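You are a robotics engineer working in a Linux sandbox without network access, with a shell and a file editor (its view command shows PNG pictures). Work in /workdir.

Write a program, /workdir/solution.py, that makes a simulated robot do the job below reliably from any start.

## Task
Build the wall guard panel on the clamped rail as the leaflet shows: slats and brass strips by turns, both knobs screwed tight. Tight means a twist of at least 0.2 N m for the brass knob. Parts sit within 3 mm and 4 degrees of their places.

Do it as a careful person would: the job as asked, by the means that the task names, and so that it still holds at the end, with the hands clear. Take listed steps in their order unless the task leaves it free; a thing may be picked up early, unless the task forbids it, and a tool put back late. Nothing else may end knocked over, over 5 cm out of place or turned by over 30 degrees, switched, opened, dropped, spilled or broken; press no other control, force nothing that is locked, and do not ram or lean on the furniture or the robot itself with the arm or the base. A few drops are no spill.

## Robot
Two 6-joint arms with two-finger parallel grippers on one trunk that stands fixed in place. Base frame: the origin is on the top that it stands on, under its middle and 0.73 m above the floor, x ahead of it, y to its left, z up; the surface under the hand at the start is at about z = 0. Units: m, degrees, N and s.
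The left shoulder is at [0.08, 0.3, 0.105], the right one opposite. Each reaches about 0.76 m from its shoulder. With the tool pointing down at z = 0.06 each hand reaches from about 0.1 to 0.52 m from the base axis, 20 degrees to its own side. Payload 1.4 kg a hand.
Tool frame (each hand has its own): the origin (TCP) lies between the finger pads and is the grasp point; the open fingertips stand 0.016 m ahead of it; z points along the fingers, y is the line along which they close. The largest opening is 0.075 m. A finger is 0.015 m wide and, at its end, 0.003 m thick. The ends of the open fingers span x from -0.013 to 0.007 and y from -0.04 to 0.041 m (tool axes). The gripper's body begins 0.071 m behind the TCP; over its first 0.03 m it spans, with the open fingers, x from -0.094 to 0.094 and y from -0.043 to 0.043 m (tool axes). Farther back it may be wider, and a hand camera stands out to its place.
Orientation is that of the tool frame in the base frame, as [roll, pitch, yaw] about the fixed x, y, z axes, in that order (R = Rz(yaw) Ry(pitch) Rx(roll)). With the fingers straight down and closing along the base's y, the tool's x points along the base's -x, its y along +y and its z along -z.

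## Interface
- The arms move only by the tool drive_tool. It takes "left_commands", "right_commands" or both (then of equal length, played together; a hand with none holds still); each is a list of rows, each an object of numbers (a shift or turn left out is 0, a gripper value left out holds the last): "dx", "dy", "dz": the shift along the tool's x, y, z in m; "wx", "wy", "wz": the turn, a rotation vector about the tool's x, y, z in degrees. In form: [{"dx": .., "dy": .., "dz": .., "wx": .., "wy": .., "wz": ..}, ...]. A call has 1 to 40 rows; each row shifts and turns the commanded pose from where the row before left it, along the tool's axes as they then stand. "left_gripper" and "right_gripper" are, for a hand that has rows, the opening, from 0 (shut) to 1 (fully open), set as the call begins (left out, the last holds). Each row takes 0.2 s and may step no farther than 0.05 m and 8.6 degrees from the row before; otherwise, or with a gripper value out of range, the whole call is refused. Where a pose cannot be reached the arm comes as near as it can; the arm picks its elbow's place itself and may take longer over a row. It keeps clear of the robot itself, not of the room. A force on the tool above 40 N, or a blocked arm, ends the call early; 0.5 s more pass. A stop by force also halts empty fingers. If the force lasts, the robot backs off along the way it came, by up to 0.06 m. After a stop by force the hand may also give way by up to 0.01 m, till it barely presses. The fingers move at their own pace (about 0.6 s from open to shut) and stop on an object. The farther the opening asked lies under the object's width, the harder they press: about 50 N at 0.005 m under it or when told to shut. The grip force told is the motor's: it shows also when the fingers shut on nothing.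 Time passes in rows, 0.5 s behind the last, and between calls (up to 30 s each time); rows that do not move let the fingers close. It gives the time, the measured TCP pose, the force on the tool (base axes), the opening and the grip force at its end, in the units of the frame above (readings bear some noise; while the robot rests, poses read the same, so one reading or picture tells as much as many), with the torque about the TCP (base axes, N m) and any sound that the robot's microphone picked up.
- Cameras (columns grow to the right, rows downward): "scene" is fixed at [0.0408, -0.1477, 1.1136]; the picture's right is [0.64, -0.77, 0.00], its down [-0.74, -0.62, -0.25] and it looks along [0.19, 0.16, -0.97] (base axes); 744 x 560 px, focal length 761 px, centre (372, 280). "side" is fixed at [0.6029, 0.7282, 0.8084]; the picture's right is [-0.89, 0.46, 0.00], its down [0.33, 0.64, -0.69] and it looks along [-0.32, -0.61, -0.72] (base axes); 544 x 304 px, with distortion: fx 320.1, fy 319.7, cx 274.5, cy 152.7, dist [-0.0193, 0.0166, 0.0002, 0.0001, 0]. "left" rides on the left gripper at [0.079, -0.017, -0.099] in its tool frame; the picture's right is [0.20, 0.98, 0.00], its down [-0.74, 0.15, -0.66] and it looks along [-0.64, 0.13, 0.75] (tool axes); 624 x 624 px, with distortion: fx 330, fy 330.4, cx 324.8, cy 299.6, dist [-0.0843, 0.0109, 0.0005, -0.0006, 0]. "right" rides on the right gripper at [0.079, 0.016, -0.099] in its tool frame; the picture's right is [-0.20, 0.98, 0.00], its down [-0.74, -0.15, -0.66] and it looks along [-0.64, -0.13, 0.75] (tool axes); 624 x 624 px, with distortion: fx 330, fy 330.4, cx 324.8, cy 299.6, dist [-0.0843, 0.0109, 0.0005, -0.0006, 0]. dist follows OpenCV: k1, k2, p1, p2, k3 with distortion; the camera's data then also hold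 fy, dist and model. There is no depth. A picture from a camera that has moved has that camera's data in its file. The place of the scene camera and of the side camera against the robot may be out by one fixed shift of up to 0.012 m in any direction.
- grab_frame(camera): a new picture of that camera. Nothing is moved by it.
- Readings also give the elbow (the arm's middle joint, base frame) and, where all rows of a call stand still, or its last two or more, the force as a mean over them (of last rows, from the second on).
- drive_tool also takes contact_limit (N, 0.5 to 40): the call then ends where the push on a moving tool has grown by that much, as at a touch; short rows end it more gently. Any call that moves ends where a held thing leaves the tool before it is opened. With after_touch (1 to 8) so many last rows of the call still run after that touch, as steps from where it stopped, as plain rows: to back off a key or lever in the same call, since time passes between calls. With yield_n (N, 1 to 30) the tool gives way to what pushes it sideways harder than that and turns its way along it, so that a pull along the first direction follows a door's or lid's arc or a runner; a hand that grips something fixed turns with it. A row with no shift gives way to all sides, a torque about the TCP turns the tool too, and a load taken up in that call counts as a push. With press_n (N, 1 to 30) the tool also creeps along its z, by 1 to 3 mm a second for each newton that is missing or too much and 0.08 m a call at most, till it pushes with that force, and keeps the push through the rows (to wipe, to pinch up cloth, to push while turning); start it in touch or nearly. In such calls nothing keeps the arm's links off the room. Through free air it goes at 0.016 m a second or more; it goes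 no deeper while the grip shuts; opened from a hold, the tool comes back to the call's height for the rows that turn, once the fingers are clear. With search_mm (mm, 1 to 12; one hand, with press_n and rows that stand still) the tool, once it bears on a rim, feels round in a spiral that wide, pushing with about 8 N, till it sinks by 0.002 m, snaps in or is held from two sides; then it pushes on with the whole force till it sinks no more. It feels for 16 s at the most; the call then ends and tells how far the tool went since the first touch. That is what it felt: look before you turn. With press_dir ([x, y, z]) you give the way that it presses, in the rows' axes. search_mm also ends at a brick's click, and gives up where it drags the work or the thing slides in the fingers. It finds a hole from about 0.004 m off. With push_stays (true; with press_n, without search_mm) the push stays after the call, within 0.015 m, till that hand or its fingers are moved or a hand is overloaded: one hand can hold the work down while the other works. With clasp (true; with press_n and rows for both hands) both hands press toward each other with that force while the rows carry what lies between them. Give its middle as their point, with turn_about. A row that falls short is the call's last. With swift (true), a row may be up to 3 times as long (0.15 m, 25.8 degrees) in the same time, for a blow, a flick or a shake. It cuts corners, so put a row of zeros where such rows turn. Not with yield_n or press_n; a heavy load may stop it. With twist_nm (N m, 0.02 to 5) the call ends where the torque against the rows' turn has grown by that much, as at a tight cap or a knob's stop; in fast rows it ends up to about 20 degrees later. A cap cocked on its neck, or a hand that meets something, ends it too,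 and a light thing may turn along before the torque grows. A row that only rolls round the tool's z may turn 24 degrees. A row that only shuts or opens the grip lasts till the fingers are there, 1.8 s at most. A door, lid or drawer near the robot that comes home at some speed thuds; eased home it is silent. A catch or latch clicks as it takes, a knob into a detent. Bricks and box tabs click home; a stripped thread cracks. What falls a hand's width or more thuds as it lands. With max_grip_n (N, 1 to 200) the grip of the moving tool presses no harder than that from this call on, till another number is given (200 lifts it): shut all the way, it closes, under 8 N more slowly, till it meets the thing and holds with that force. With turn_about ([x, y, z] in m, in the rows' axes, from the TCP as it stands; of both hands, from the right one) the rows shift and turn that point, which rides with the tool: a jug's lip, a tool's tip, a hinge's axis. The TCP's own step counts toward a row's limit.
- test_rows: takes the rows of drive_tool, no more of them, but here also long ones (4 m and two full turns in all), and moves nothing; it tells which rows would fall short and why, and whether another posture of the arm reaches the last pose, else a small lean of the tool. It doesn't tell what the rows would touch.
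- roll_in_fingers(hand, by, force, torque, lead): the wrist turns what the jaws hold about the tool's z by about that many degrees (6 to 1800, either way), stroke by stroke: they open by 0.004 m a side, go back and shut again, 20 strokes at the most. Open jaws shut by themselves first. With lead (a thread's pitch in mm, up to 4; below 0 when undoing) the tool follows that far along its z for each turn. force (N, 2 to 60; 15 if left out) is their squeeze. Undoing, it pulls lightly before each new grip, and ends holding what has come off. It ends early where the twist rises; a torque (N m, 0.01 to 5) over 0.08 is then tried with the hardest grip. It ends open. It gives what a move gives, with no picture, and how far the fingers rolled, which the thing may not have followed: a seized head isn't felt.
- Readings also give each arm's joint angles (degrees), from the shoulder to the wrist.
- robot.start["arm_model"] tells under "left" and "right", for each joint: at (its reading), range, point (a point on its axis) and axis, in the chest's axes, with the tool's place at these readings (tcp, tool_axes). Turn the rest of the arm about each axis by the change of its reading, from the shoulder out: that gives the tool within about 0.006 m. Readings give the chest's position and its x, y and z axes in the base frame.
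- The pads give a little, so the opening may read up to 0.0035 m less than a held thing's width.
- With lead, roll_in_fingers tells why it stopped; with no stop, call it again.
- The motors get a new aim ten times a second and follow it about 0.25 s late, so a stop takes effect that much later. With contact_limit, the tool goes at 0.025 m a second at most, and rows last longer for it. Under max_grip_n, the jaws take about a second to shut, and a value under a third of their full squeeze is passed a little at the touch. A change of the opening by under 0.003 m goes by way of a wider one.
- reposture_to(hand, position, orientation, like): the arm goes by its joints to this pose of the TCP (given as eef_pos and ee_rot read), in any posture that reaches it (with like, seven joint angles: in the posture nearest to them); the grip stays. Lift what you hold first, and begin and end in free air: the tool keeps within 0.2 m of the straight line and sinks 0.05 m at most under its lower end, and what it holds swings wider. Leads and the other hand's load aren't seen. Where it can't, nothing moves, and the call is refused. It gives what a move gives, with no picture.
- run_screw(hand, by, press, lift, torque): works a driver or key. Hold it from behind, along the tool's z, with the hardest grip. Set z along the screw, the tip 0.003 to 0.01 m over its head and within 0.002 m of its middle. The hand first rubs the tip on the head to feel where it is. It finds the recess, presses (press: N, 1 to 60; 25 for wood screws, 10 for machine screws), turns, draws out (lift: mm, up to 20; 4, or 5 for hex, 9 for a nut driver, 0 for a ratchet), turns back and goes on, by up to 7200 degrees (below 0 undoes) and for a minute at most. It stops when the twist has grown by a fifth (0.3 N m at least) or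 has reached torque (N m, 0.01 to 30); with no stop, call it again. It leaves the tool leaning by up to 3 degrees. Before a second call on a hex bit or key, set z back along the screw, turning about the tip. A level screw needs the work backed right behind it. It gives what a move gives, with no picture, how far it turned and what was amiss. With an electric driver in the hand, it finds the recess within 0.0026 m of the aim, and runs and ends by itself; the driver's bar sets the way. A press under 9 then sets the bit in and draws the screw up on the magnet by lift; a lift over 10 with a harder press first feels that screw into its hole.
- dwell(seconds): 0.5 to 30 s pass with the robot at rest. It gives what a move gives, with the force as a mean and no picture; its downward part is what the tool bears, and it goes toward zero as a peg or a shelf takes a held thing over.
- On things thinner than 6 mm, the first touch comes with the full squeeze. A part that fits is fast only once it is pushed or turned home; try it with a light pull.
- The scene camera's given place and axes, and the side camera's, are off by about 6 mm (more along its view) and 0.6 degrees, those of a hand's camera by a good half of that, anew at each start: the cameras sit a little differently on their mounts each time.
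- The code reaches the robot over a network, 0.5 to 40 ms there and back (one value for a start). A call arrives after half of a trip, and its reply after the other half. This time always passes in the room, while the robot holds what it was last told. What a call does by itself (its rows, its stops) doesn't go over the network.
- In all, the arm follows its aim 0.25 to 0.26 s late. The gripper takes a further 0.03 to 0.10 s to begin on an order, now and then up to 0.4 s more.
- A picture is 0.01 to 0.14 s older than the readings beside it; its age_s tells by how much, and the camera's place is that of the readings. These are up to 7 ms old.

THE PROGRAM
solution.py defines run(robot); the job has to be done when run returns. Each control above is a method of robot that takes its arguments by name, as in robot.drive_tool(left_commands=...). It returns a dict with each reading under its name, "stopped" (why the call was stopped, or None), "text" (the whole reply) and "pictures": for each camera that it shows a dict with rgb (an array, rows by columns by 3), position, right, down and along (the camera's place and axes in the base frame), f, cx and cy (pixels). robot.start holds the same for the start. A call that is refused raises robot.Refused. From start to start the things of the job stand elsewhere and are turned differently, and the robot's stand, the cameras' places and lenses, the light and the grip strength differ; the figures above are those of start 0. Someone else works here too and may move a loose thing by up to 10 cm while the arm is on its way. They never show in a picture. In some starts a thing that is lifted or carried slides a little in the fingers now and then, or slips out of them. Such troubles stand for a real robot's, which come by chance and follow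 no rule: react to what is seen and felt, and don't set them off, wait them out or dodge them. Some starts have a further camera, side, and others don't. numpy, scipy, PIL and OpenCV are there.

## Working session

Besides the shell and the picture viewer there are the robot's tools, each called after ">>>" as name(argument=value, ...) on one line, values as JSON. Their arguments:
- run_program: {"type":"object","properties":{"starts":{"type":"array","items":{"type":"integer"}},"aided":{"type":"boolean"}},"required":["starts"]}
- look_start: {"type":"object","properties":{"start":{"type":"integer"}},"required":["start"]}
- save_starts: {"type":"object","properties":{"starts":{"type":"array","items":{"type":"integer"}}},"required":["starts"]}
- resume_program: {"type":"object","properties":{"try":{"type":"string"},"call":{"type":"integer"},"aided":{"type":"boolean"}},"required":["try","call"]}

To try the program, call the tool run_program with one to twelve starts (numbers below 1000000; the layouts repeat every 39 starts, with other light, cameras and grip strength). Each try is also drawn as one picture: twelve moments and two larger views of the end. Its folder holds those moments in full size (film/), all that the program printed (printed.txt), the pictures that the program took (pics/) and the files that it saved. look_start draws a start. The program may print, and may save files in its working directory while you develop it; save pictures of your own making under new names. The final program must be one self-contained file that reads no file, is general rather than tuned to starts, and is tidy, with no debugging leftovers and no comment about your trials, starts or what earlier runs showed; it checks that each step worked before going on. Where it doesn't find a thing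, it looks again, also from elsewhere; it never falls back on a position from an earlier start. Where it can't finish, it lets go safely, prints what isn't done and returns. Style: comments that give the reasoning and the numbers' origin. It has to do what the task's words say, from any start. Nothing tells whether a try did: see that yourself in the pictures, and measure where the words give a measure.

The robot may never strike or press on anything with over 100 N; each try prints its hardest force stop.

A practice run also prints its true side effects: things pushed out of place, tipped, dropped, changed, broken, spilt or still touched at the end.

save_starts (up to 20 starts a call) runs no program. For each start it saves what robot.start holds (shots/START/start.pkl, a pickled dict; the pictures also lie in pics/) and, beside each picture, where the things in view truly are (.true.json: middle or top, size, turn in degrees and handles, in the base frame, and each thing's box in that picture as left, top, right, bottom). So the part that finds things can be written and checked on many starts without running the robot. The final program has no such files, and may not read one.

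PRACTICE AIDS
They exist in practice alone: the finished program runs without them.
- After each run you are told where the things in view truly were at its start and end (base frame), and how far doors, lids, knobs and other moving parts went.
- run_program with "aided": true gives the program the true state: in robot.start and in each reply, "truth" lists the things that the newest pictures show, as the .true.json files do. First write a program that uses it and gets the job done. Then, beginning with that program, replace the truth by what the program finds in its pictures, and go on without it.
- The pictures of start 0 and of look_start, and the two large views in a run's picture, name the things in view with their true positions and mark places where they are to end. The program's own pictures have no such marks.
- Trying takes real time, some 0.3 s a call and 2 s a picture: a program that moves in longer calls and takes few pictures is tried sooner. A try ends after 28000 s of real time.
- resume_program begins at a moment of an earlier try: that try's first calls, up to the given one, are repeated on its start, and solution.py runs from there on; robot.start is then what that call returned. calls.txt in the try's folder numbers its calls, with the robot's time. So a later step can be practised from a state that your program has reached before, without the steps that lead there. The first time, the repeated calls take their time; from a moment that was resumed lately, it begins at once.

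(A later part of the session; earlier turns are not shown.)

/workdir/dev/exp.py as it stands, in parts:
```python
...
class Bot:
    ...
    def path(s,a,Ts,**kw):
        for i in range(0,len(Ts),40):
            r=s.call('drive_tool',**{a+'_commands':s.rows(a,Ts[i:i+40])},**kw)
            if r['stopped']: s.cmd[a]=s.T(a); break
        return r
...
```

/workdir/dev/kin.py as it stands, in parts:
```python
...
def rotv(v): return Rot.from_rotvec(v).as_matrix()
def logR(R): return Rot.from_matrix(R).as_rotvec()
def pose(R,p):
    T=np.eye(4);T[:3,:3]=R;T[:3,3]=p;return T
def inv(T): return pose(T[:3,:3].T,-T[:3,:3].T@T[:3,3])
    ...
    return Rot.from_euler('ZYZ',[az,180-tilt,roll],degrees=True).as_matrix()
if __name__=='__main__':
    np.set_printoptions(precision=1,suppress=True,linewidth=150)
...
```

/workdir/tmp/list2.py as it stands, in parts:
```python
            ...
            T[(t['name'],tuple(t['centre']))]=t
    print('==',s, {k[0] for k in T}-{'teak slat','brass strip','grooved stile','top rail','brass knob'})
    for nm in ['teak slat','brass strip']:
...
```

View /workdir/tmp/a.png

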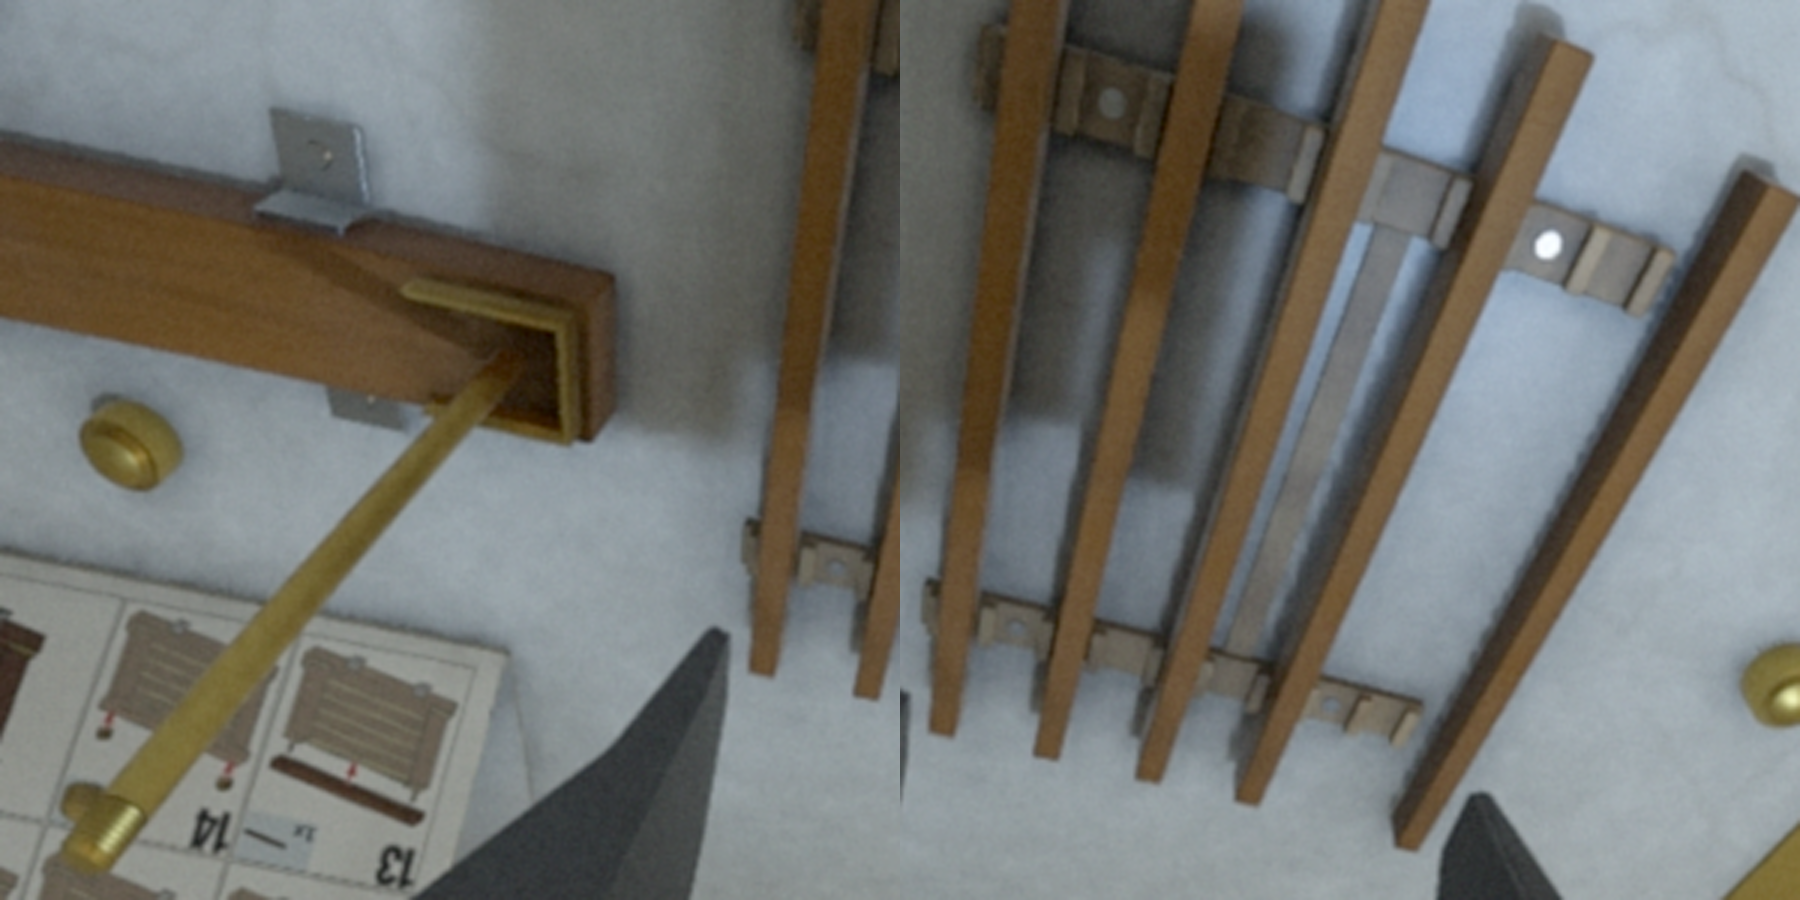

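```bash
cd /workdir; cat > dev/vis0.py <<'E'
import sys; sys.path.insert(0,'/workdir/dev')
import numpy as np, cv2, pickle, glob, json
from kin import *
np.set_printoptions(precision=4,suppress=True,linewidth=170)
def load(run):
    log=pickle.load(open(run+'/log.pkl','rb'))
    fs=[f for f in sorted(glob.glob(run+'/pics/*.png')) if not f.split('/')[-1].startswith('000')]
    out=[]
    for e in log:
        for c,p in e['pics'].items():
            f=fs[len(out)]; assert c in f
            out.append(dict(p,cam=c,file=f,last=e['last'],truth=e['rep'].get('truth')))
    return out
def camT(p):
    R=np.array([p['right'],p['down'],p['along']]).T; U,_,V=np.linalg.svd(R)
    return pose(U@V,p['position'])
def Kd(p): return np.array([[p['f'],0,p['cx']],[0,p.get('fy',p['f']),p['cy']],[0,0,1]]),np.array(p.get('dist',[0]*5),float)
def proj(p,T,X):
    C=(np.atleast_2d(X)-T[:3,3])@T[:3,:3]; K,d=Kd(p)
    x=C[:,0]/C[:,2];y=C[:,1]/C[:,2];r=x*x+y*y;k=1+d[0]*r+d[1]*r*r
    u=x*k+2*d[2]*x*y+d[3]*(r+2*x*x);v=y*k+d[2]*(r+2*y*y)+2*d[3]*x*y
    return np.c_[u*K[0,0]+K[0,2],v*K[1,1]+K[1,2]]
E
cat > dev/sfm.py <<'E'
from vis0 import *
from scipy.optimize import least_squares
from scipy.sparse import lil_matrix
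run=sys.argv[1]
P=[p for p in load(run) if p['cam'] in('left','right')]
ims=[cv2.imread(p['file']) for p in P]
masks={}
for c in('left','right'):
    st=np.array([cv2.GaussianBlur(im,(0,0),1.5).max(2) for im,p in zip(ims,P) if p['cam']==c])
    m=(np.percentile(st,85,axis=0)<75).astype('u1'); m[:220]=0
    masks[c]=255*(1-cv2.dilate(cv2.morphologyEx(m,cv2.MORPH_CLOSE,np.ones((15,15))),np.ones((13,13))))
cv2.imwrite('/workdir/tmp/mask.png',np.hstack(list(masks.values())))
sift=cv2.SIFT_create(3000,contrastThreshold=0.012)
F=[]
for p,im in zip(P,ims):
    g=cv2.createCLAHE(2.0,(4,4)).apply(cv2.cvtColor(im,cv2.COLOR_BGR2GRAY))
    k,d=sift.detectAndCompute(g,masks[p['cam']]); uv=np.array([a.pt for a in k])
    d=np.sqrt(d/d.sum(1,keepdims=True))
    F.append((uv,cv2.undistortPoints(uv[:,None],*Kd(p))[:,0],d))
Ts=[camT(p) for p in P]
M=[]
for i in range(len(P)):
  for j in range(i):
    S=F[i][2]@F[j][2].T; a=S.argmax(1); s=np.sort(S,1); ok=(np.sqrt(2-2*s[:,-1].clip(0,1))<0.8*np.sqrt(2-2*s[:,-2].clip(0,1)))&(S.argmax(0)[a]==np.arange(len(a)))
    ia=np.where(ok)[0];ja=a[ok]
    if len(ia)<15: continue
    E,m=cv2.findEssentialMat(F[i][1][ia],F[j][1][ja],np.eye(3),cv2.USAC_MAGSAC,0.999,0.8/330)
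    if m is None or m.sum()<15: continue
    m=m[:,0]>0
    M.append((i,j,F[i][1][ia[m]],F[j][1][ja[m]]))
print(len(M),sum(len(m[2]) for m in M))
def poses(x): return [pose(T[:3,:3]@rotv(v[:3]),T[:3,3]+v[3:]) for T,v in zip(Ts,x.reshape(-1,6))]
def res(x):
    T=poses(x);out=[]
    for i,j,a,b in M:
        ra=np.c_[a,np.ones(len(a))]@T[i][:3,:3].T; rb=np.c_[b,np.ones(len(b))]@T[j][:3,:3].T
        t=T[i][:3,3]-T[j][:3,3]
        la=np.cross(t,rb)@T[i][:3,:3];lb=np.cross(t,ra)@T[j][:3,:3]
        out.append(330*np.einsum('ij,ij->i',ra,np.cross(t,rb))/np.sqrt((la[:,:2]**2).sum(1)+(lb[:,:2]**2).sum(1)))
    out.append((x.reshape(-1,6)/([0.05]*3+[0.008]*3)).ravel())
    return np.concatenate(out)
n=len(P);x=np.zeros(6*n);S=lil_matrix((len(res(x)),6*n));r=0
for i,j,a,b in M:
    S[r:r+len(a),6*i:6*i+6]=1;S[r:r+len(a),6*j:6*j+6]=1;r+=len(a)
for k in range(6*n):S[r+k,k]=1
for sc in(10,3,0.6):
    x=least_squares(res,x,jac_sparsity=S,loss='cauchy',f_scale=sc,x_scale=np.tile([0.01]*3+[0.003]*3,n),max_nfev=25).x
    print(sc,np.median(np.abs(res(x))))
for k,(p,T,T0) in enumerate(zip(P,poses(x),Ts)):
    print(p['file'][-13:],sum(len(m[2]) for m in M if k in m[:2]),np.round(1e3*(T[:3,3]-T0[:3,3]),1),np.round(np.degrees(logR(T[:3,:3]@T0[:3,:3].T)),1),p['last'][p['cam']+'_joint angles'])
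pickle.dump({p['file']:T for p,T in zip(P,poses(x))},open(run+'/sfm.pkl','wb'))
E
cd dev; time python3 sfm.py /workdir/runs/004_start36
```

```text
395 23485
10 0.6820482162371048
3 0.4808674754639006
0.6 0.39899782494846325
/047_left.png 1370 [4.6 0.6 0.8] [-1.   0.1  1.2] [0.3, 0.5, 0.0, 85.0, 84.9, 90.1, 0.3]
/049_left.png 931 [-0.7  0.2 -1. ] [-0.4  0.8  1. ] [20.0, -10.0, 0.0, 90.3, 85.0, 89.9, 0.2]
/051_left.png 1001 [-1.5  3.4 -3.1] [0.7 1.3 0.9] [44.5, -19.7, 0.0, 100.0, 84.7, 89.9, -0.1]
/054_left.png 2453 [-0.3 -1.9 -2.7] [0.1 0.8 0.8] [30.2, -0.2, 0.0, 70.4, 84.8, 90.0, 39.8]
/056_left.png 1587 [ 2.3  1.3 -5.2] [0.8 1.8 0.7] [30.1, 0.0, 0.0, 70.1, 84.9, 60.3, 89.7]
/059_left.png 1148 [-2.   0.1 -3.7] [-0.1  1.1  0.2] [30.2, 0.0, 0.0, 70.3, 85.1, 120.1, -89.3]
/062_left.png 1289 [ 0.2  1.6 -6.8] [1.5 2.2 0.2] [45.1, 9.8, 0.0, 55.0, 85.1, 50.6, 89.8]
/065_left.png 2267 [-2.4 -0.6 -7.6] [0.  1.3 0.1] [45.1, 9.9, 0.0, 55.4, 85.1, 129.9, -89.5]
/067_left.png 1490 [-4.1 -1.6 -8.1] [-0.1  0.8 -0.1] [40.2, 29.0, 0.0, 36.7, 84.0, 129.9, -90.0]
/070_left.png 1405 [-0.   0.3 -6.4] [1.2 2.1 0.1] [40.0, 30.2, 0.0, 34.7, 85.0, 50.2, 89.9]
/073_left.png 2789 [-0.2 -0.3 -9.5] [0.7 1.9 0.3] [59.9, 15.1, 0.0, 50.5, 84.6, 129.8, -90.0]
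/076_left.png 315 [-2.7  3.7 -5.6] [1.7 2.3 0.2] [59.9, 15.2, 0.0, 50.3, 84.8, 50.2, 89.8]
/079_left.png 504 [-1.8 -1.4 -1. ] [-0.4  0.2 -0.1] [20.0, 25.5, 0.0, 39.1, 85.7, 129.7, -89.7]
/082_left.png 2047 [-2.4  2.4 -3.7] [0.1 1.1 0.7] [20.1, 24.9, 0.0, 40.4, 84.7, 50.3, 90.1]
/085_left.png 129 [-0.4 -0.6 -1.3] [-0.4  0.3 -0. ] [0.2, 5.8, 0.0, 74.1, 85.6, 129.6, -89.5]
/088_left.png 1279 [-1.2  2.5  0.2] [-0.1  0.6  0.8] [-0.1, 4.9, 0.0, 75.3, 84.7, 50.4, 90.2]
/090_left.png 1240 [ 2.9  0.4 -0. ] [-1.1 -0.1  0.9] [-0.1, -9.8, 0.0, 89.8, 85.2, 89.6, 0.0]
095_right.png 801 [ 0.9 -1.3  0.8] [-0.5 -0.6 -0.1] [0.2, 0.4, 0.0, 84.5, 84.8, 89.9, 0.3]
097_right.png 1503 [ 0.9 -0.3  4.7] [ 0.3 -1.1 -0. ] [19.8, -10.1, 0.0, 90.0, 84.8, 89.7, -0.1]
099_right.png 945 [0.9 2.5 5.7] [ 1.2 -1.5  0.3] [44.2, -19.9, 0.0, 99.8, 85.0, 89.3, -0.9]
102_right.png 2486 [1.9 0.7 5.8] [ 0.6 -1.9 -0.2] [30.2, -0.3, 0.0, 70.3, 84.9, 90.0, 39.8]
104_right.png 1857 [ 2.2 -0.6  5.9] [ 0.4 -1.9 -0.6] [30.0, 0.4, 0.0, 69.5, 85.6, 60.1, 89.5]
107_right.png 1877 [-1.  -3.1  7.1] [ 0.3 -0.4 -0.3] [30.0, 0.1, 0.0, 69.8, 85.1, 119.6, -89.8]
109_right.png 1148 [2.9 2.1 4.5] [ 0.9 -2.  -0.5] [44.8, 10.4, 0.0, 54.0, 85.9, 50.3, 89.5]
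112_right.png 2551 [-3.4 -2.7  6.8] [ 0.8 -0.9 -0.7] [45.1, 10.1, 0.0, 55.1, 84.7, 129.6, -89.8]
114_right.png 2015 [-1.9 -1.5  5.4] [ 0.5 -0.5 -0.6] [40.2, 30.8, 0.0, 32.9, 86.2, 130.2, -89.9]
116_right.png 1167 [3.8 1.8 2.5] [ 0.8 -1.7 -0.4] [40.0, 30.4, 0.0, 34.4, 85.3, 50.2, 90.1]
119_right.png 2366 [-3.  -2.6 10.5] [ 1.3 -0.7 -0.8] [60.0, 15.7, 0.0, 49.1, 85.4, 129.8, -89.6]
121_right.png 177 [1.4 3.9 2.4] [ 1.9 -0.8 -0. ] [60.0, 15.3, 0.0, 49.9, 85.2, 50.3, 89.7]
124_right.png 777 [-1.  -2.7  0.5] [-0.  -0.4 -0.5] [20.1, 24.6, 0.0, 40.6, 84.4, 129.7, -90.0]
126_right.png 1809 [1.7 0.  2.7] [ 0.  -1.8 -0.8] [20.0, 24.6, 0.0, 41.3, 84.2, 50.4, 89.9]
129_right.png 0 [0. 0. 0.] [0. 0. 0.] [0.3, 5.2, 0.0, 74.7, 85.0, 128.9, -89.6]
131_right.png 1440 [ 3.4 -4.  -1.1] [-1.  -0.8 -0.4] [-0.1, 5.1, 0.0, 75.0, 85.2, 50.4, 89.5]
133_right.png 807 [ 1.7 -2.   1.1] [-0.4 -0.7 -0.2] [-0.4, -9.9, 0.0, 89.8, 85.0, 89.4, 0.0]
real	7m36.352s
user	8m27.827s
sys	0m2.480s
```

```bash
cd /workdir; cat > dev/geo.py <<'E'
import os; os.environ['OMP_NUM_THREADS']=os.environ['OPENBLAS_NUM_THREADS']='1'
import numpy as np, cv2
from scipy.spatial import ConvexHull
from kin import *
cv2.setNumThreads(1)
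PLAIN,TEAK,BRASS,TAN,STEEL,DARK,HOLE=range(7)
WARM=np.array([0,1,1,0.3,0,0,0.2])

class Hull:
    def __init__(s,verts,mat,edges=True):
        h=ConvexHull(verts); s.verts=np.asarray(verts,float)[h.vertices]; s.mat=mat
        s.planes=h.equations[np.unique(h.equations.round(6)+0.0,axis=0,return_index=True)[1]]
        on=np.abs(s.verts@s.planes[:,:3].T+s.planes[:,3])<1e-6
        i,j=np.nonzero(np.triu(on.astype(int)@on.T>=2,1))
        s.edges=np.stack([s.verts[i],s.verts[j]],1) if edges else np.zeros((0,2,3))
    def hit(s,o,D):
        den=D@s.planes[:,:3].T; num=-(s.planes[:,:3]@o+s.planes[:,3])
        t=num/np.where(np.abs(den)<1e-12,1e-12,den)
        tin=np.where(den<=-1e-12,t,-np.inf); k=tin.argmax(1); tin=tin.max(1)
        ok=(tin<np.where(den>-1e-12,t,np.inf).min(1))&(tin>0)
        return np.where(ok,tin,np.inf),s.planes[k,:3]
    def outline(s,o): return s.edges
def box(x0,x1,y0,y1,z0,z1,mat,edges=True):
    return Hull([[x,y,z] for x in(x0,x1) for y in(y0,y1) for z in(z0,z1)],mat,edges)
class Cyl:
    def __init__(s,x,y,r,z0,z1,mat):
        s.c=np.array([x,y]);s.r=r;s.z=(z0,z1);s.mat=mat
        s.verts=np.array([[x+a*r,y+b*r,z] for a in(-1,1) for b in(-1,1) for z in s.z])
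        a=np.linspace(0,2*np.pi,17); ring=s.c+r*1.0129*np.c_[np.cos(a),np.sin(a)]
        s.rims=np.concatenate([np.stack([np.c_[ring[:-1],np.full(16,z)],np.c_[ring[1:],np.full(16,z)]],1) for z in s.z])
    def hit(s,o,D):
        p=o[:2]-s.c; a=(D[:,:2]**2).sum(1)+1e-12; b=D[:,:2]@p; disc=b*b-a*(p@p-s.r**2)
        root=np.sqrt(np.maximum(disc,0)); t0=(-b-root)/a; t1=(-b+root)/a
        dz=np.where(np.abs(D[:,2])<1e-9,1e-9,D[:,2]); za=(s.z[0]-o[2])/dz; zb=(s.z[1]-o[2])/dz
        cap=np.minimum(za,zb); tin=np.maximum(t0,cap)
        ok=(disc>0)&(tin<np.minimum(t1,np.maximum(za,zb)))&(tin>0)
        n=np.where((cap>t0)[:,None],np.c_[0*dz,0*dz,-np.sign(dz)],np.c_[(p+t0[:,None]*D[:,:2])/s.r,0*dz])
        return np.where(ok,tin,np.inf),n
    def outline(s,o):
        p=o[:2]-s.c; d=np.linalg.norm(p)
        if d<=s.r*1.05 or s.z[1]-s.z[0]<0.002: return s.rims
        a=np.arctan2(p[1],p[0])+np.array([-1,1])*np.arccos(s.r/d); e=s.c+s.r*np.c_[np.cos(a),np.sin(a)]
        return np.concatenate([s.rims,np.stack([np.c_[e,[s.z[0]]*2],np.c_[e,[s.z[1]]*2]],1)])
def apply(T,X): return X@T[:3,:3].T+T[:3,3]
class Body:
    def __init__(s,name,pieces,T): s.name=name;s.pieces=pieces;s.T=T
class View:
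    def __init__(s,p,rgb,T):
        s.T=T; s.f=np.array([p['f'],p.get('fy',p['f'])]); s.c=np.array([p['cx'],p['cy']],float)-0.5
        s.dist=np.array(p.get('dist',[0]*5),float); s.rgb=rgb; s.h,s.w=rgb.shape[:2]; s.mask=None
    @property
    def img(s): return cv2.GaussianBlur(s.rgb.astype('f4'),(0,0),0.7)
    def pixel(s,C):
        z=np.maximum(C[...,2],1e-3); x=C[...,0]/z;y=C[...,1]/z;d=s.dist
        r=np.minimum(x*x+y*y,3);k=1+d[0]*r+d[1]*r*r
        return np.stack([x*k+2*d[2]*x*y+d[3]*(r+2*x*x),y*k+d[2]*(r+2*y*y)+2*d[3]*x*y],-1)*s.f+s.c
    def project(s,X): return s.pixel(apply(inv(s.T),X))
    def ray(s,uv):
        xy=cv2.undistortPoints(np.asarray(uv,float).reshape(-1,1,2),np.array([[s.f[0],0,s.c[0]],[0,s.f[1],s.c[1]],[0,0,1]]),s.dist)[:,0]
        return np.c_[xy,np.ones(len(xy))]
    def inside(s,uv,m=3): return (uv[...,0]>m)&(uv[...,0]<s.w-1-m)&(uv[...,1]>m)&(uv[...,1]<s.h-1-m)
def cast(view,bodies,xy):
    """xy: rays as (x/z, y/z)"""
    D=np.c_[xy,np.ones(len(xy))]; Dw=D@view.T[:3,:3].T
    depth=np.where(Dw[:,2]<-1e-6,-view.T[2,3]/np.minimum(Dw[:,2],-1e-6),50.); mat=np.zeros(len(D),int)
    nor=np.tile([0,0,1.],(len(D),1)); who=np.full(len(D),-1)
    for k,b in enumerate(bodies):
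        A=inv(b.T)@view.T; Ai=inv(A)
        for pc in b.pieces:
            V=apply(Ai,pc.verts)
            if V[:,2].max()<0.005: continue
            if V[:,2].min()>0.005:
                V=V[:,:2]/V[:,2:]; lo=V.min(0);hi=V.max(0)
                i=np.nonzero((xy[:,0]>lo[0])&(xy[:,0]<hi[0])&(xy[:,1]>lo[1])&(xy[:,1]<hi[1]))[0]
                if not len(i): continue
            else: i=np.arange(len(D))
            t,n=pc.hit(A[:3,3],D[i]@A[:3,:3].T); near=t<depth[i]; i=i[near]
            depth[i]=t[near];mat[i]=pc.mat;nor[i]=n[near]@b.T[:3,:3].T;who[i]=k
    return depth,mat,nor,who
def edge_points(view,bodies,world,step=5):
    """visible edge samples of bodies"""
    out=[]
    for k,b in enumerate(bodies):
        A=inv(view.T)@b.T; o=inv(A)[:3,3]
        Es=[pc.outline(o) for pc in b.pieces]; pid=np.repeat(np.arange(len(Es)),[len(e) for e in Es]); E=np.concatenate(Es)
        if not len(E): continue
        C=apply(A,E); z=np.maximum(C[...,2:],0.03)
        px=np.linalg.norm(np.diff(C[...,:2]/z,axis=1)[:,0],axis=1)*view.f[0]
        n=np.where((px>1.5)&(C[...,2].max(1)>0.02),np.clip(np.round(px/step),1,200),0).astype(int)
        e=np.repeat(np.arange(len(E)),n); u=(np.arange(n.sum())-np.repeat(np.cumsum(n)-n,n)+0.5)/n[e]
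        za,zb=z[e,0,0],z[e,1,0]; u=u*za/(u*za+(1-u)*zb)
        d=E[e,1]-E[e,0]; X=E[e,0]+u[:,None]*d
        out.append((X,apply(A,X),d@A[:3,:3].T,np.full(len(X),k),pid[e]))
    if not out: return None
    X,C,d,who,pid=(np.concatenate(a) for a in zip(*out))
    uv=view.pixel(C); ok=(C[:,2]>0.02)&view.inside(uv)
    if view.mask is not None:
        ij=np.clip(uv,0,[view.w-1,view.h-1]).round().astype(int); ok&=~view.mask[ij[:,1],ij[:,0]]
    X,C,d,who,pid,uv=(a[ok] for a in(X,C,d,who,pid,uv))
    if not len(X): return None
    xy=C[:,:2]/C[:,2:]; t=d[:,:2]-xy*d[:,2:]; nx=np.c_[-t[:,1],t[:,0]]/np.linalg.norm(t,axis=1)[:,None]
    eps=0.8/view.f[0]; N=len(X)
    dep,mat,nor,hit=(a.reshape(2,N,*a.shape[1:]) for a in cast(view,world,np.r_[xy-eps*nx,xy+eps*nx]))
    own=np.array([world.index(b) for b in bodies])[who]
    tol=0.0005+C[:,2]*eps*5
    ok=(dep.min(0)>C[:,2]-tol)&((hit==own)&(np.abs(dep-C[:,2])<tol)).any(0)
    ok&=(mat[0]!=mat[1])|((nor[0]*nor[1]).sum(1)<0.8)|(np.abs(dep[0]-dep[1])>2*tol)|(hit[0]!=hit[1])
    t=view.pixel(C+1e-3*d)-uv; n=np.c_[-t[:,1],t[:,0]]/np.linalg.norm(t,axis=1)[:,None]
    return dict(X=X[ok],who=who[ok],pid=pid[ok],uv=uv[ok],n=n[ok],mat=mat[:,ok])
def profiles(view,S,w,img=None):
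    t=np.arange(-w-1,w+1.01,0.5,dtype='f4'); img=view.img if img is None else img
    P=(S['uv'][:,None]+t[None,:,None]*S['n'][:,None]).astype('f4'); al=(1.5*S['n'][:,None,::-1]*[1,-1]).astype('f4')
    c=sum(cv2.remap(img,P+k*al,None,cv2.INTER_LINEAR,borderMode=cv2.BORDER_REPLICATE) for k in(-1,0,1))/3
    g=c[:,4:]-c[:,:-4]; lum=cv2.blur(c.sum(2),(9,1))[:,2:-2]/3+12
    dl=np.abs(g.mean(2))/lum; dw=(g[...,0]-g[...,2])/lum; dh=(g[...,1]-0.5*(g[...,0]+g[...,2]))/lum
    sign=np.sign(np.round(WARM[S['mat'][1]]-WARM[S['mat'][0]]))[:,None]
    mag=np.sqrt(0.25*dl**2+dw**2+2*dh**2)
    ratio=(c[...,0]-c[...,2])/(c.mean(2)+12); dr=ratio[:,4:]-ratio[:,:-4]
    s=np.where(sign!=0,mag*np.clip(sign*dr/0.08,0,1),np.sqrt(dl**2+dw**2+2*dh**2)*0.8)
    return s
def peaks(s,w):
    a,b,c=s[:,:-2],s[:,1:-1],s[:,2:]
    pk=(b>a)&(b>=c)&(b>0.035)
    t=np.arange(1,s.shape[1]-1)*0.5-w+0.25*(a-c)/np.minimum(a-2*b+c,-1e-6)*pk
    q=np.where(pk,b/(b+0.12)*(b/(s.max(1,keepdims=True)+1e-6))**0.5,0)
    k=np.argsort(-q,1)[:,:5]
    return np.take_along_axis(t,k,1),np.take_along_axis(q,k,1)
def slopes(view,Xw,n):
    """pixels along n per world twist (rotation about the origin, shift) of the points"""
    C=apply(inv(view.T),Xw); uv=view.pixel(C)
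    g=np.stack([((view.pixel(C+1e-5*e)-uv)*n).sum(1)/1e-5 for e in np.eye(3)],1)@view.T[:3,:3].T
    return uv,g
def draw(view,S,k=2,res=None,im=None):
    if im is None: im=cv2.resize((255*(view.rgb[...,::-1]/255.)**0.7).astype('u1'),None,fx=k,fy=k,interpolation=cv2.INTER_CUBIC)
    if S is not None:
      for i,p in enumerate(S['uv']):
        cv2.circle(im,tuple(int(a) for a in ((p+0.5)*k-0.5)*8),8,(0,255,0) if res is None or res[i] else (255,0,255),-1,cv2.LINE_AA,3)
    return im
E
cat > dev/m1.py <<'E'
from geo import *
from vis0 import load,camT
import pickle,json,glob,time
from scipy.optimize import least_squares
def truth(start):
    T={}
    for f in sorted(glob.glob(f'/workdir/shots/{start}/pics/*.true.json')):
        for t in json.load(open(f))['things']: T[(t['name'],tuple(t['centre']))]=t
    return list(T.values())
def Rz(d): return rotv([0,0,np.radians(d)])
def cbox(a,b,c,m): return box(-a/2,a/2,-b/2,b/2,-c/2,c/2,m)
if __name__=='__main__':
    run='/workdir/runs/004_start36'; sfm=pickle.load(open(run+'/sfm.pkl','rb'))
    P=[p for p in load(run) if p['cam'] in('left','right')]
    m=cv2.imread('/workdir/tmp/mask.png',0)==0; masks={'left':m[:,:624],'right':m[:,624:]}
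    W=[Body(t['name'],[cbox(*t['size'],BRASS if 'brass' in t['name'] else TEAK)],pose(Rz(t['yaw']),t['centre'])) for t in truth(36) if 'knob' not in t['name'] and 'nut' not in t['name']]
    W.append(Body('base',[box(-.02,.02,-.15,.15,0,.02,TEAK),Cyl(0,.13,.004,.02,.2,BRASS),Cyl(0,-.13,.004,.02,.2,BRASS)],pose(np.eye(3),[.375,0,0])))
    ims=[]
    for i in(1,4,15,20):
        p=P[i]; v=View(p,cv2.imread(p['file'])[...,::-1],sfm[p['file']]); v.mask=masks[p['cam']]
        t=time.time();S=edge_points(v,W,W);print(time.time()-t,len(S['X']))
        ims.append(draw(v,S,1.4)[:640])
    cv2.imwrite('/workdir/tmp/a.png',np.vstack([np.hstack(ims[:2]),np.hstack(ims[2:])]))
E
cd dev; python3 m1.py
```

```text
0.009746074676513672 1251
0.007532596588134766 1059
0.007112264633178711 1048
0.00986480712890625 1169
```

View /workdir/tmp/a.png

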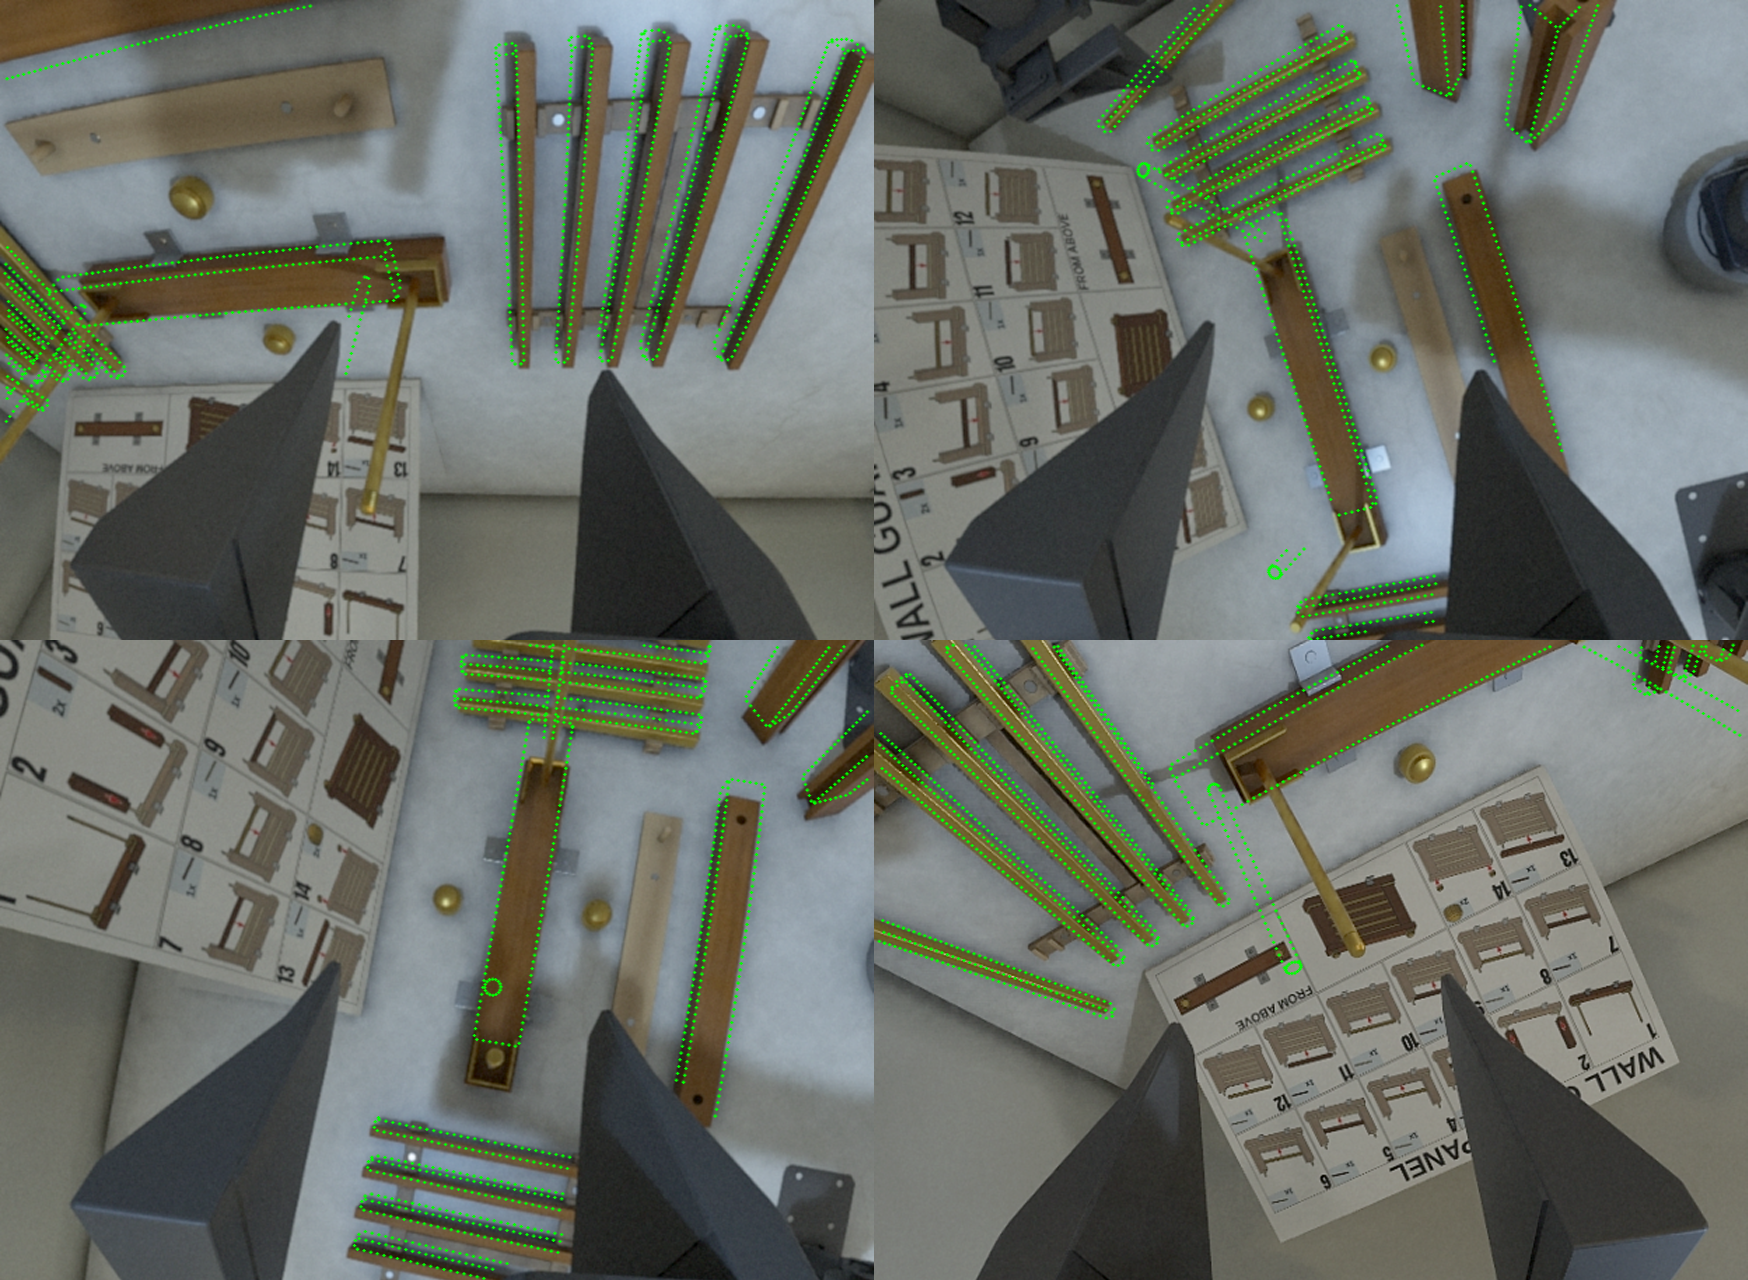

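```bash
cd /workdir; cat > dev/m2.py <<'E'
from m1 import *
G=dict(bw=.02,bl=.15,bh=.02,ry=.13,rr=.004,rh=.2, sw=.0175,si=.015,sy0=.108,sy1=.146,sh=.026,
  hx=-.11,hw=.018,hl=.13,hh=.006,hy=0., tw=.016,tl=.15,th=.009,ty=.13,tr=.005, gw=.006,gd=.010,ox=-.006,orr=.005, kr=.0135,kh=.004,
  cy=.07,cw=.012,cx=.045,ch=.002, rx=-.02,rdx=.075,rw=.008,ry0=.195,ry1=.365,rz=.006)
def shapes(g):
    class O:pass
    o=O();o.__dict__.update(g);g=o
    base=[box(-g.bw,g.bw,-g.bl,g.bl,0,g.bh,TEAK)]
    for s in(1,-1):
        base+=[Cyl(0,s*g.ry,g.rr,g.bh,g.rh,BRASS)]
        base+=[box(k*g.si,k*g.sw,s*g.sy0,s*g.sy1,g.bh,g.sh,BRASS) for k in(1,-1)]+[box(-g.si,g.si,s*(g.sy1-g.sw+g.si),s*g.sy1,g.bh,g.sh,BRASS)]
        base+=[box(k*g.bw,k*g.cx,s*g.cy-g.cw,s*g.cy+g.cw,0,g.ch,STEEL) for k in(1,-1)]
        base+=[box(g.rx+k*g.rdx-g.rw,g.rx+k*g.rdx+g.rw,s*g.ry0,s*g.ry1,0,g.rz,TAN) for k in(1,-1)]
    base+=[box(g.hx-g.hw,g.hx+g.hw,g.hy-g.hl,g.hy+g.hl,0,g.hh,TAN)]
    return {'base':base,'teak slat':[cbox(.228,.01,.018,TEAK)],'brass strip':[cbox(.228,.01,.012,BRASS)],
     'top rail':[cbox(.3,.032,.018,TEAK)]+[Cyl(s*g.ty,0,g.tr,-.00905,.00905,HOLE) for s in(1,-1)],
     'grooved stile':[box(-.018,g.gd,-.014,.014,-.076,.076,TEAK)]+[box(g.gd,.018,s*g.gw,s*.014,-.076,.076,TEAK) for s in(1,-1)]+[Cyl(g.ox,0,g.orr,-.07605,.07605,HOLE)],
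     'brass knob':[Cyl(0,0,g.kr,-.01,g.kh,BRASS)]}
def ba(V,W,G,free,sched,wprior,cprior=(0.05,0.01)):
    names=list(free); nv,nw=len(V),len(W); n=6*(nv+nw)+len(names)
    T0=[v.T.copy() for v in V]+[b.T.copy() for b in W]; G0=dict(G)
    for w,sig in sched:
        sh=shapes(G)
        for b in W:b.pieces=sh[b.name]
        dsh=[shapes({**G,k:G[k]+1e-4}) for k in names]
        obs=[]
        for i,v in enumerate(V):
            S=edge_points(v,W,W,4)
            if S is None or not len(S['X']): continue
            t,q=peaks(profiles(v,S,w),w); N=len(t); J=np.zeros((N,6+6*nw+len(names)))
            Xw=np.zeros((N,3))
            for k,b in enumerate(W): m=S['who']==k; Xw[m]=apply(b.T,S['X'][m])
            _,g=slopes(v,Xw,S['n']); J[:,:3]=-np.cross(Xw-v.T[:3,3],g);J[:,3:6]=-g
            for k,b in enumerate(W):
                m=np.nonzero(S['who']==k)[0]; J[m,6+6*k:12+6*k]=np.c_[np.cross(Xw[m]-b.T[:3,3],g[m]),g[m]]
                for pi,pc in enumerate(b.pieces):
                    mm=m[S['pid'][m]==pi]
                    if not len(mm):continue
                    lo,hi=pc.verts.min(0),pc.verts.max(0);u=(S['X'][mm]-lo)/(hi-lo)
                    for a,d in enumerate(dsh):
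                        l2,h2=d[b.name][pi].verts.min(0),d[b.name][pi].verts.max(0)
                        if (l2==lo).all() and (h2==hi).all():continue
                        J[mm,6+6*nw+a]=(((l2+u*(h2-l2)-S['X'][mm])@b.T[:3,:3].T)*g[mm]).sum(1)/1e-4
            obs.append((i,J,t,q,S))
        x=np.zeros(n); cur=[v.T for v in V]+[b.T for b in W]
        off=np.concatenate([np.r_[logR(A[:3,:3]@B[:3,:3].T),A[:3,3]-B[:3,3]] for A,B in zip(cur,T0)]+[[G[k]-G0[k] for k in names]])
        pw=1/np.concatenate([np.repeat(cprior,3)]*nv+wprior+[[0.003]*len(names)])**2
        for s in np.geomspace(sig,max(0.5,sig/4),10):
            H=np.diag(pw);r=-pw*(off+x)
            for i,J,t,q,S in obs:
                idx=np.r_[6*i:6*i+6,6*nv:n]; e=t-(J@x[idx])[:,None]; a=q*np.exp(-0.5*(e/s)**2); tot=a.sum(1)
                wt=tot/(tot+0.2)/(1+s*s)/3; em=(a*e).sum(1)/(tot+1e-9); S['ok']=(q*np.exp(-0.5*e**2)).max(1)>0.1
                H[np.ix_(idx,idx)]+=(J.T*wt)@J; r[idx]+=J.T@(wt*em)
            x+=np.linalg.solve(H,r)
        for k,o in enumerate(V+W): o.T=pose(rotv(x[6*k:6*k+3])@o.T[:3,:3],o.T[:3,3]+x[6*k+3:6*k+6])
        for a,k in enumerate(names):G[k]+=x[6*(nv+nw)+a]
        for i,J,t,q,S in obs:V[i].S=S
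        print(w,sig,np.round([o[4]['ok'].mean() for o in obs],2))
    sd=np.sqrt(np.diag(np.linalg.inv(H)))[6*(nv+nw):]
    print({k:f'{G[k]*1e3:.2f}({s*1e3:.2f})' for k,s in zip(names,sd)})
def world(start,bx,by):
    sh=shapes(G)
    W=[Body(t['name'],sh[t['name']],pose(Rz(t['yaw']),t['centre'])) for t in truth(start) if t['name'] in sh]
    pr=[np.array([1e-3,1e-3,2e-3 if b.T[2,3]in(.012,.015) else 1e-2,3e-4,3e-4,1e-4])/3 for b in W]
    W.append(Body('base',sh['base'],pose(np.eye(3),[bx,by,0])));pr.append(np.array([1e-4,1e-4,1e-2,.01,.01,1e-5]))
    return W,pr
if __name__=='__main__':
    run='/workdir/runs/004_start36'; sfm=pickle.load(open(run+'/sfm.pkl','rb'))
    P=[p for p in load(run) if p['cam'] in('left','right')]
    m=cv2.imread('/workdir/tmp/mask.png',0)==0; masks={'left':m[:,:624],'right':m[:,624:]}
    W,pr=world(36,.375,.035);V=[]
    for p in P:
        v=View(p,cv2.imread(p['file'])[...,::-1],sfm[p['file']]); v.mask=masks[p['cam']];V.append(v)
    ba(V,W,G,[],[(20,10),(14,6),(8,3)],pr)
    ba(V,W,G,G,[(10,4),(8,3),(6,2),(4,1)],pr)
    print(W[-1].T)
    pickle.dump((G,[v.T for v in V],[b.T for b in W]),open(run+'/ba.pkl','wb'))
    ims=[draw(V[i],V[i].S,1.4,V[i].S['ok'])[:640] for i in (1,4,15,20)]
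    cv2.imwrite('/workdir/tmp/a.png',np.vstack([np.hstack(ims[:2]),np.hstack(ims[2:])]))
E
cd dev; time python3 m2.py
```

```text
20 10 [0.84 0.66 0.69 0.84 0.83 0.86 0.79 0.82 0.76 0.82 0.79 0.76 0.8  0.81 0.77 0.79 0.8  0.85 0.76 0.77 0.88 0.79 0.89 0.83 0.91 0.79 0.84 0.86 0.82 0.8  0.79 0.77 0.8
 0.85]
14 6 [0.89 0.73 0.82 0.88 0.89 0.92 0.83 0.87 0.85 0.85 0.86 0.86 0.86 0.84 0.83 0.89 0.89 0.91 0.81 0.84 0.93 0.88 0.96 0.9  0.97 0.88 0.9  0.95 0.89 0.93 0.9  0.92 0.87
 0.92]
8 3 [0.91 0.78 0.82 0.89 0.9  0.92 0.84 0.88 0.84 0.86 0.86 0.88 0.87 0.85 0.87 0.88 0.9  0.93 0.85 0.86 0.95 0.89 0.98 0.9  0.98 0.85 0.9  0.97 0.88 0.94 0.94 0.93 0.9
 0.93]
{}
10 4 [0.94 0.91 0.9  0.92 0.95 0.94 0.9  0.92 0.94 0.87 0.93 0.93 0.92 0.9  0.97 0.91 0.92 0.98 0.95 0.94 0.96 0.97 0.98 0.96 0.99 0.98 0.98 0.99 0.93 0.99 0.99 0.99 0.97
 0.96]
8 3 [0.95 0.92 0.91 0.93 0.94 0.95 0.93 0.93 0.95 0.88 0.94 0.94 0.92 0.9  0.97 0.94 0.93 0.97 0.96 0.95 0.97 0.97 0.99 0.97 0.99 0.99 0.98 0.99 0.93 1.   0.99 1.   0.99
 0.96]
6 2 [0.95 0.92 0.91 0.92 0.94 0.96 0.91 0.93 0.95 0.88 0.93 0.94 0.9  0.9  0.97 0.94 0.93 0.96 0.96 0.96 0.97 0.97 0.99 0.97 1.   0.99 0.98 0.99 0.92 0.99 0.99 1.   0.99
 0.96]
4 1 [0.96 0.92 0.91 0.93 0.94 0.95 0.91 0.93 0.95 0.88 0.93 0.94 0.9  0.89 0.98 0.94 0.93 0.97 0.95 0.96 0.97 0.97 0.99 0.97 0.99 0.99 0.98 0.99 0.92 0.99 0.99 1.   0.99
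 0.96]
{'bw': '20.54(0.05)', 'bl': '149.44(0.13)', 'bh': '22.13(0.14)', 'ry': '128.15(0.09)', 'rr': '3.59(0.04)', 'rh': '203.32(0.23)', 'sw': '15.83(0.09)', 'si': '15.84(0.08)', 'sy0': '104.16(0.30)', 'sy1': '146.66(0.13)', 'sh': '33.43(0.17)', 'hx': '-115.24(0.08)', 'hw': '17.99(0.05)', 'hl': '130.00(0.14)', 'hh': '5.41(0.19)', 'hy': '-0.04(0.14)', 'tw': '16.00(3.00)', 'tl': '150.00(3.00)', 'th': '9.00(3.00)', 'ty': '128.17(0.27)', 'tr': '3.48(0.20)', 'gw': '5.08(0.10)', 'gd': '10.13(0.16)', 'ox': '-3.07(0.18)', 'orr': '4.01(0.13)', 'kr': '12.60(0.10)', 'kh': '2.83(0.28)', 'cy': '70.14(0.11)', 'cw': '11.86(0.11)', 'cx': '43.92(0.12)', 'ch': '2.29(0.25)', 'rx': '-19.91(0.08)', 'rdx': '75.31(0.05)', 'rw': '8.19(0.04)', 'ry0': '192.45(0.14)', 'ry1': '368.63(0.19)', 'rz': '4.63(0.18)'}
[[ 1.      0.0001  0.      0.3755]
 [-0.0001  1.      0.      0.0351]
 [-0.     -0.      1.      0.    ]
 [ 0.      0.      0.      1.    ]]
real	0m17.715s
user	0m17.117s
sys	0m0.549s
```

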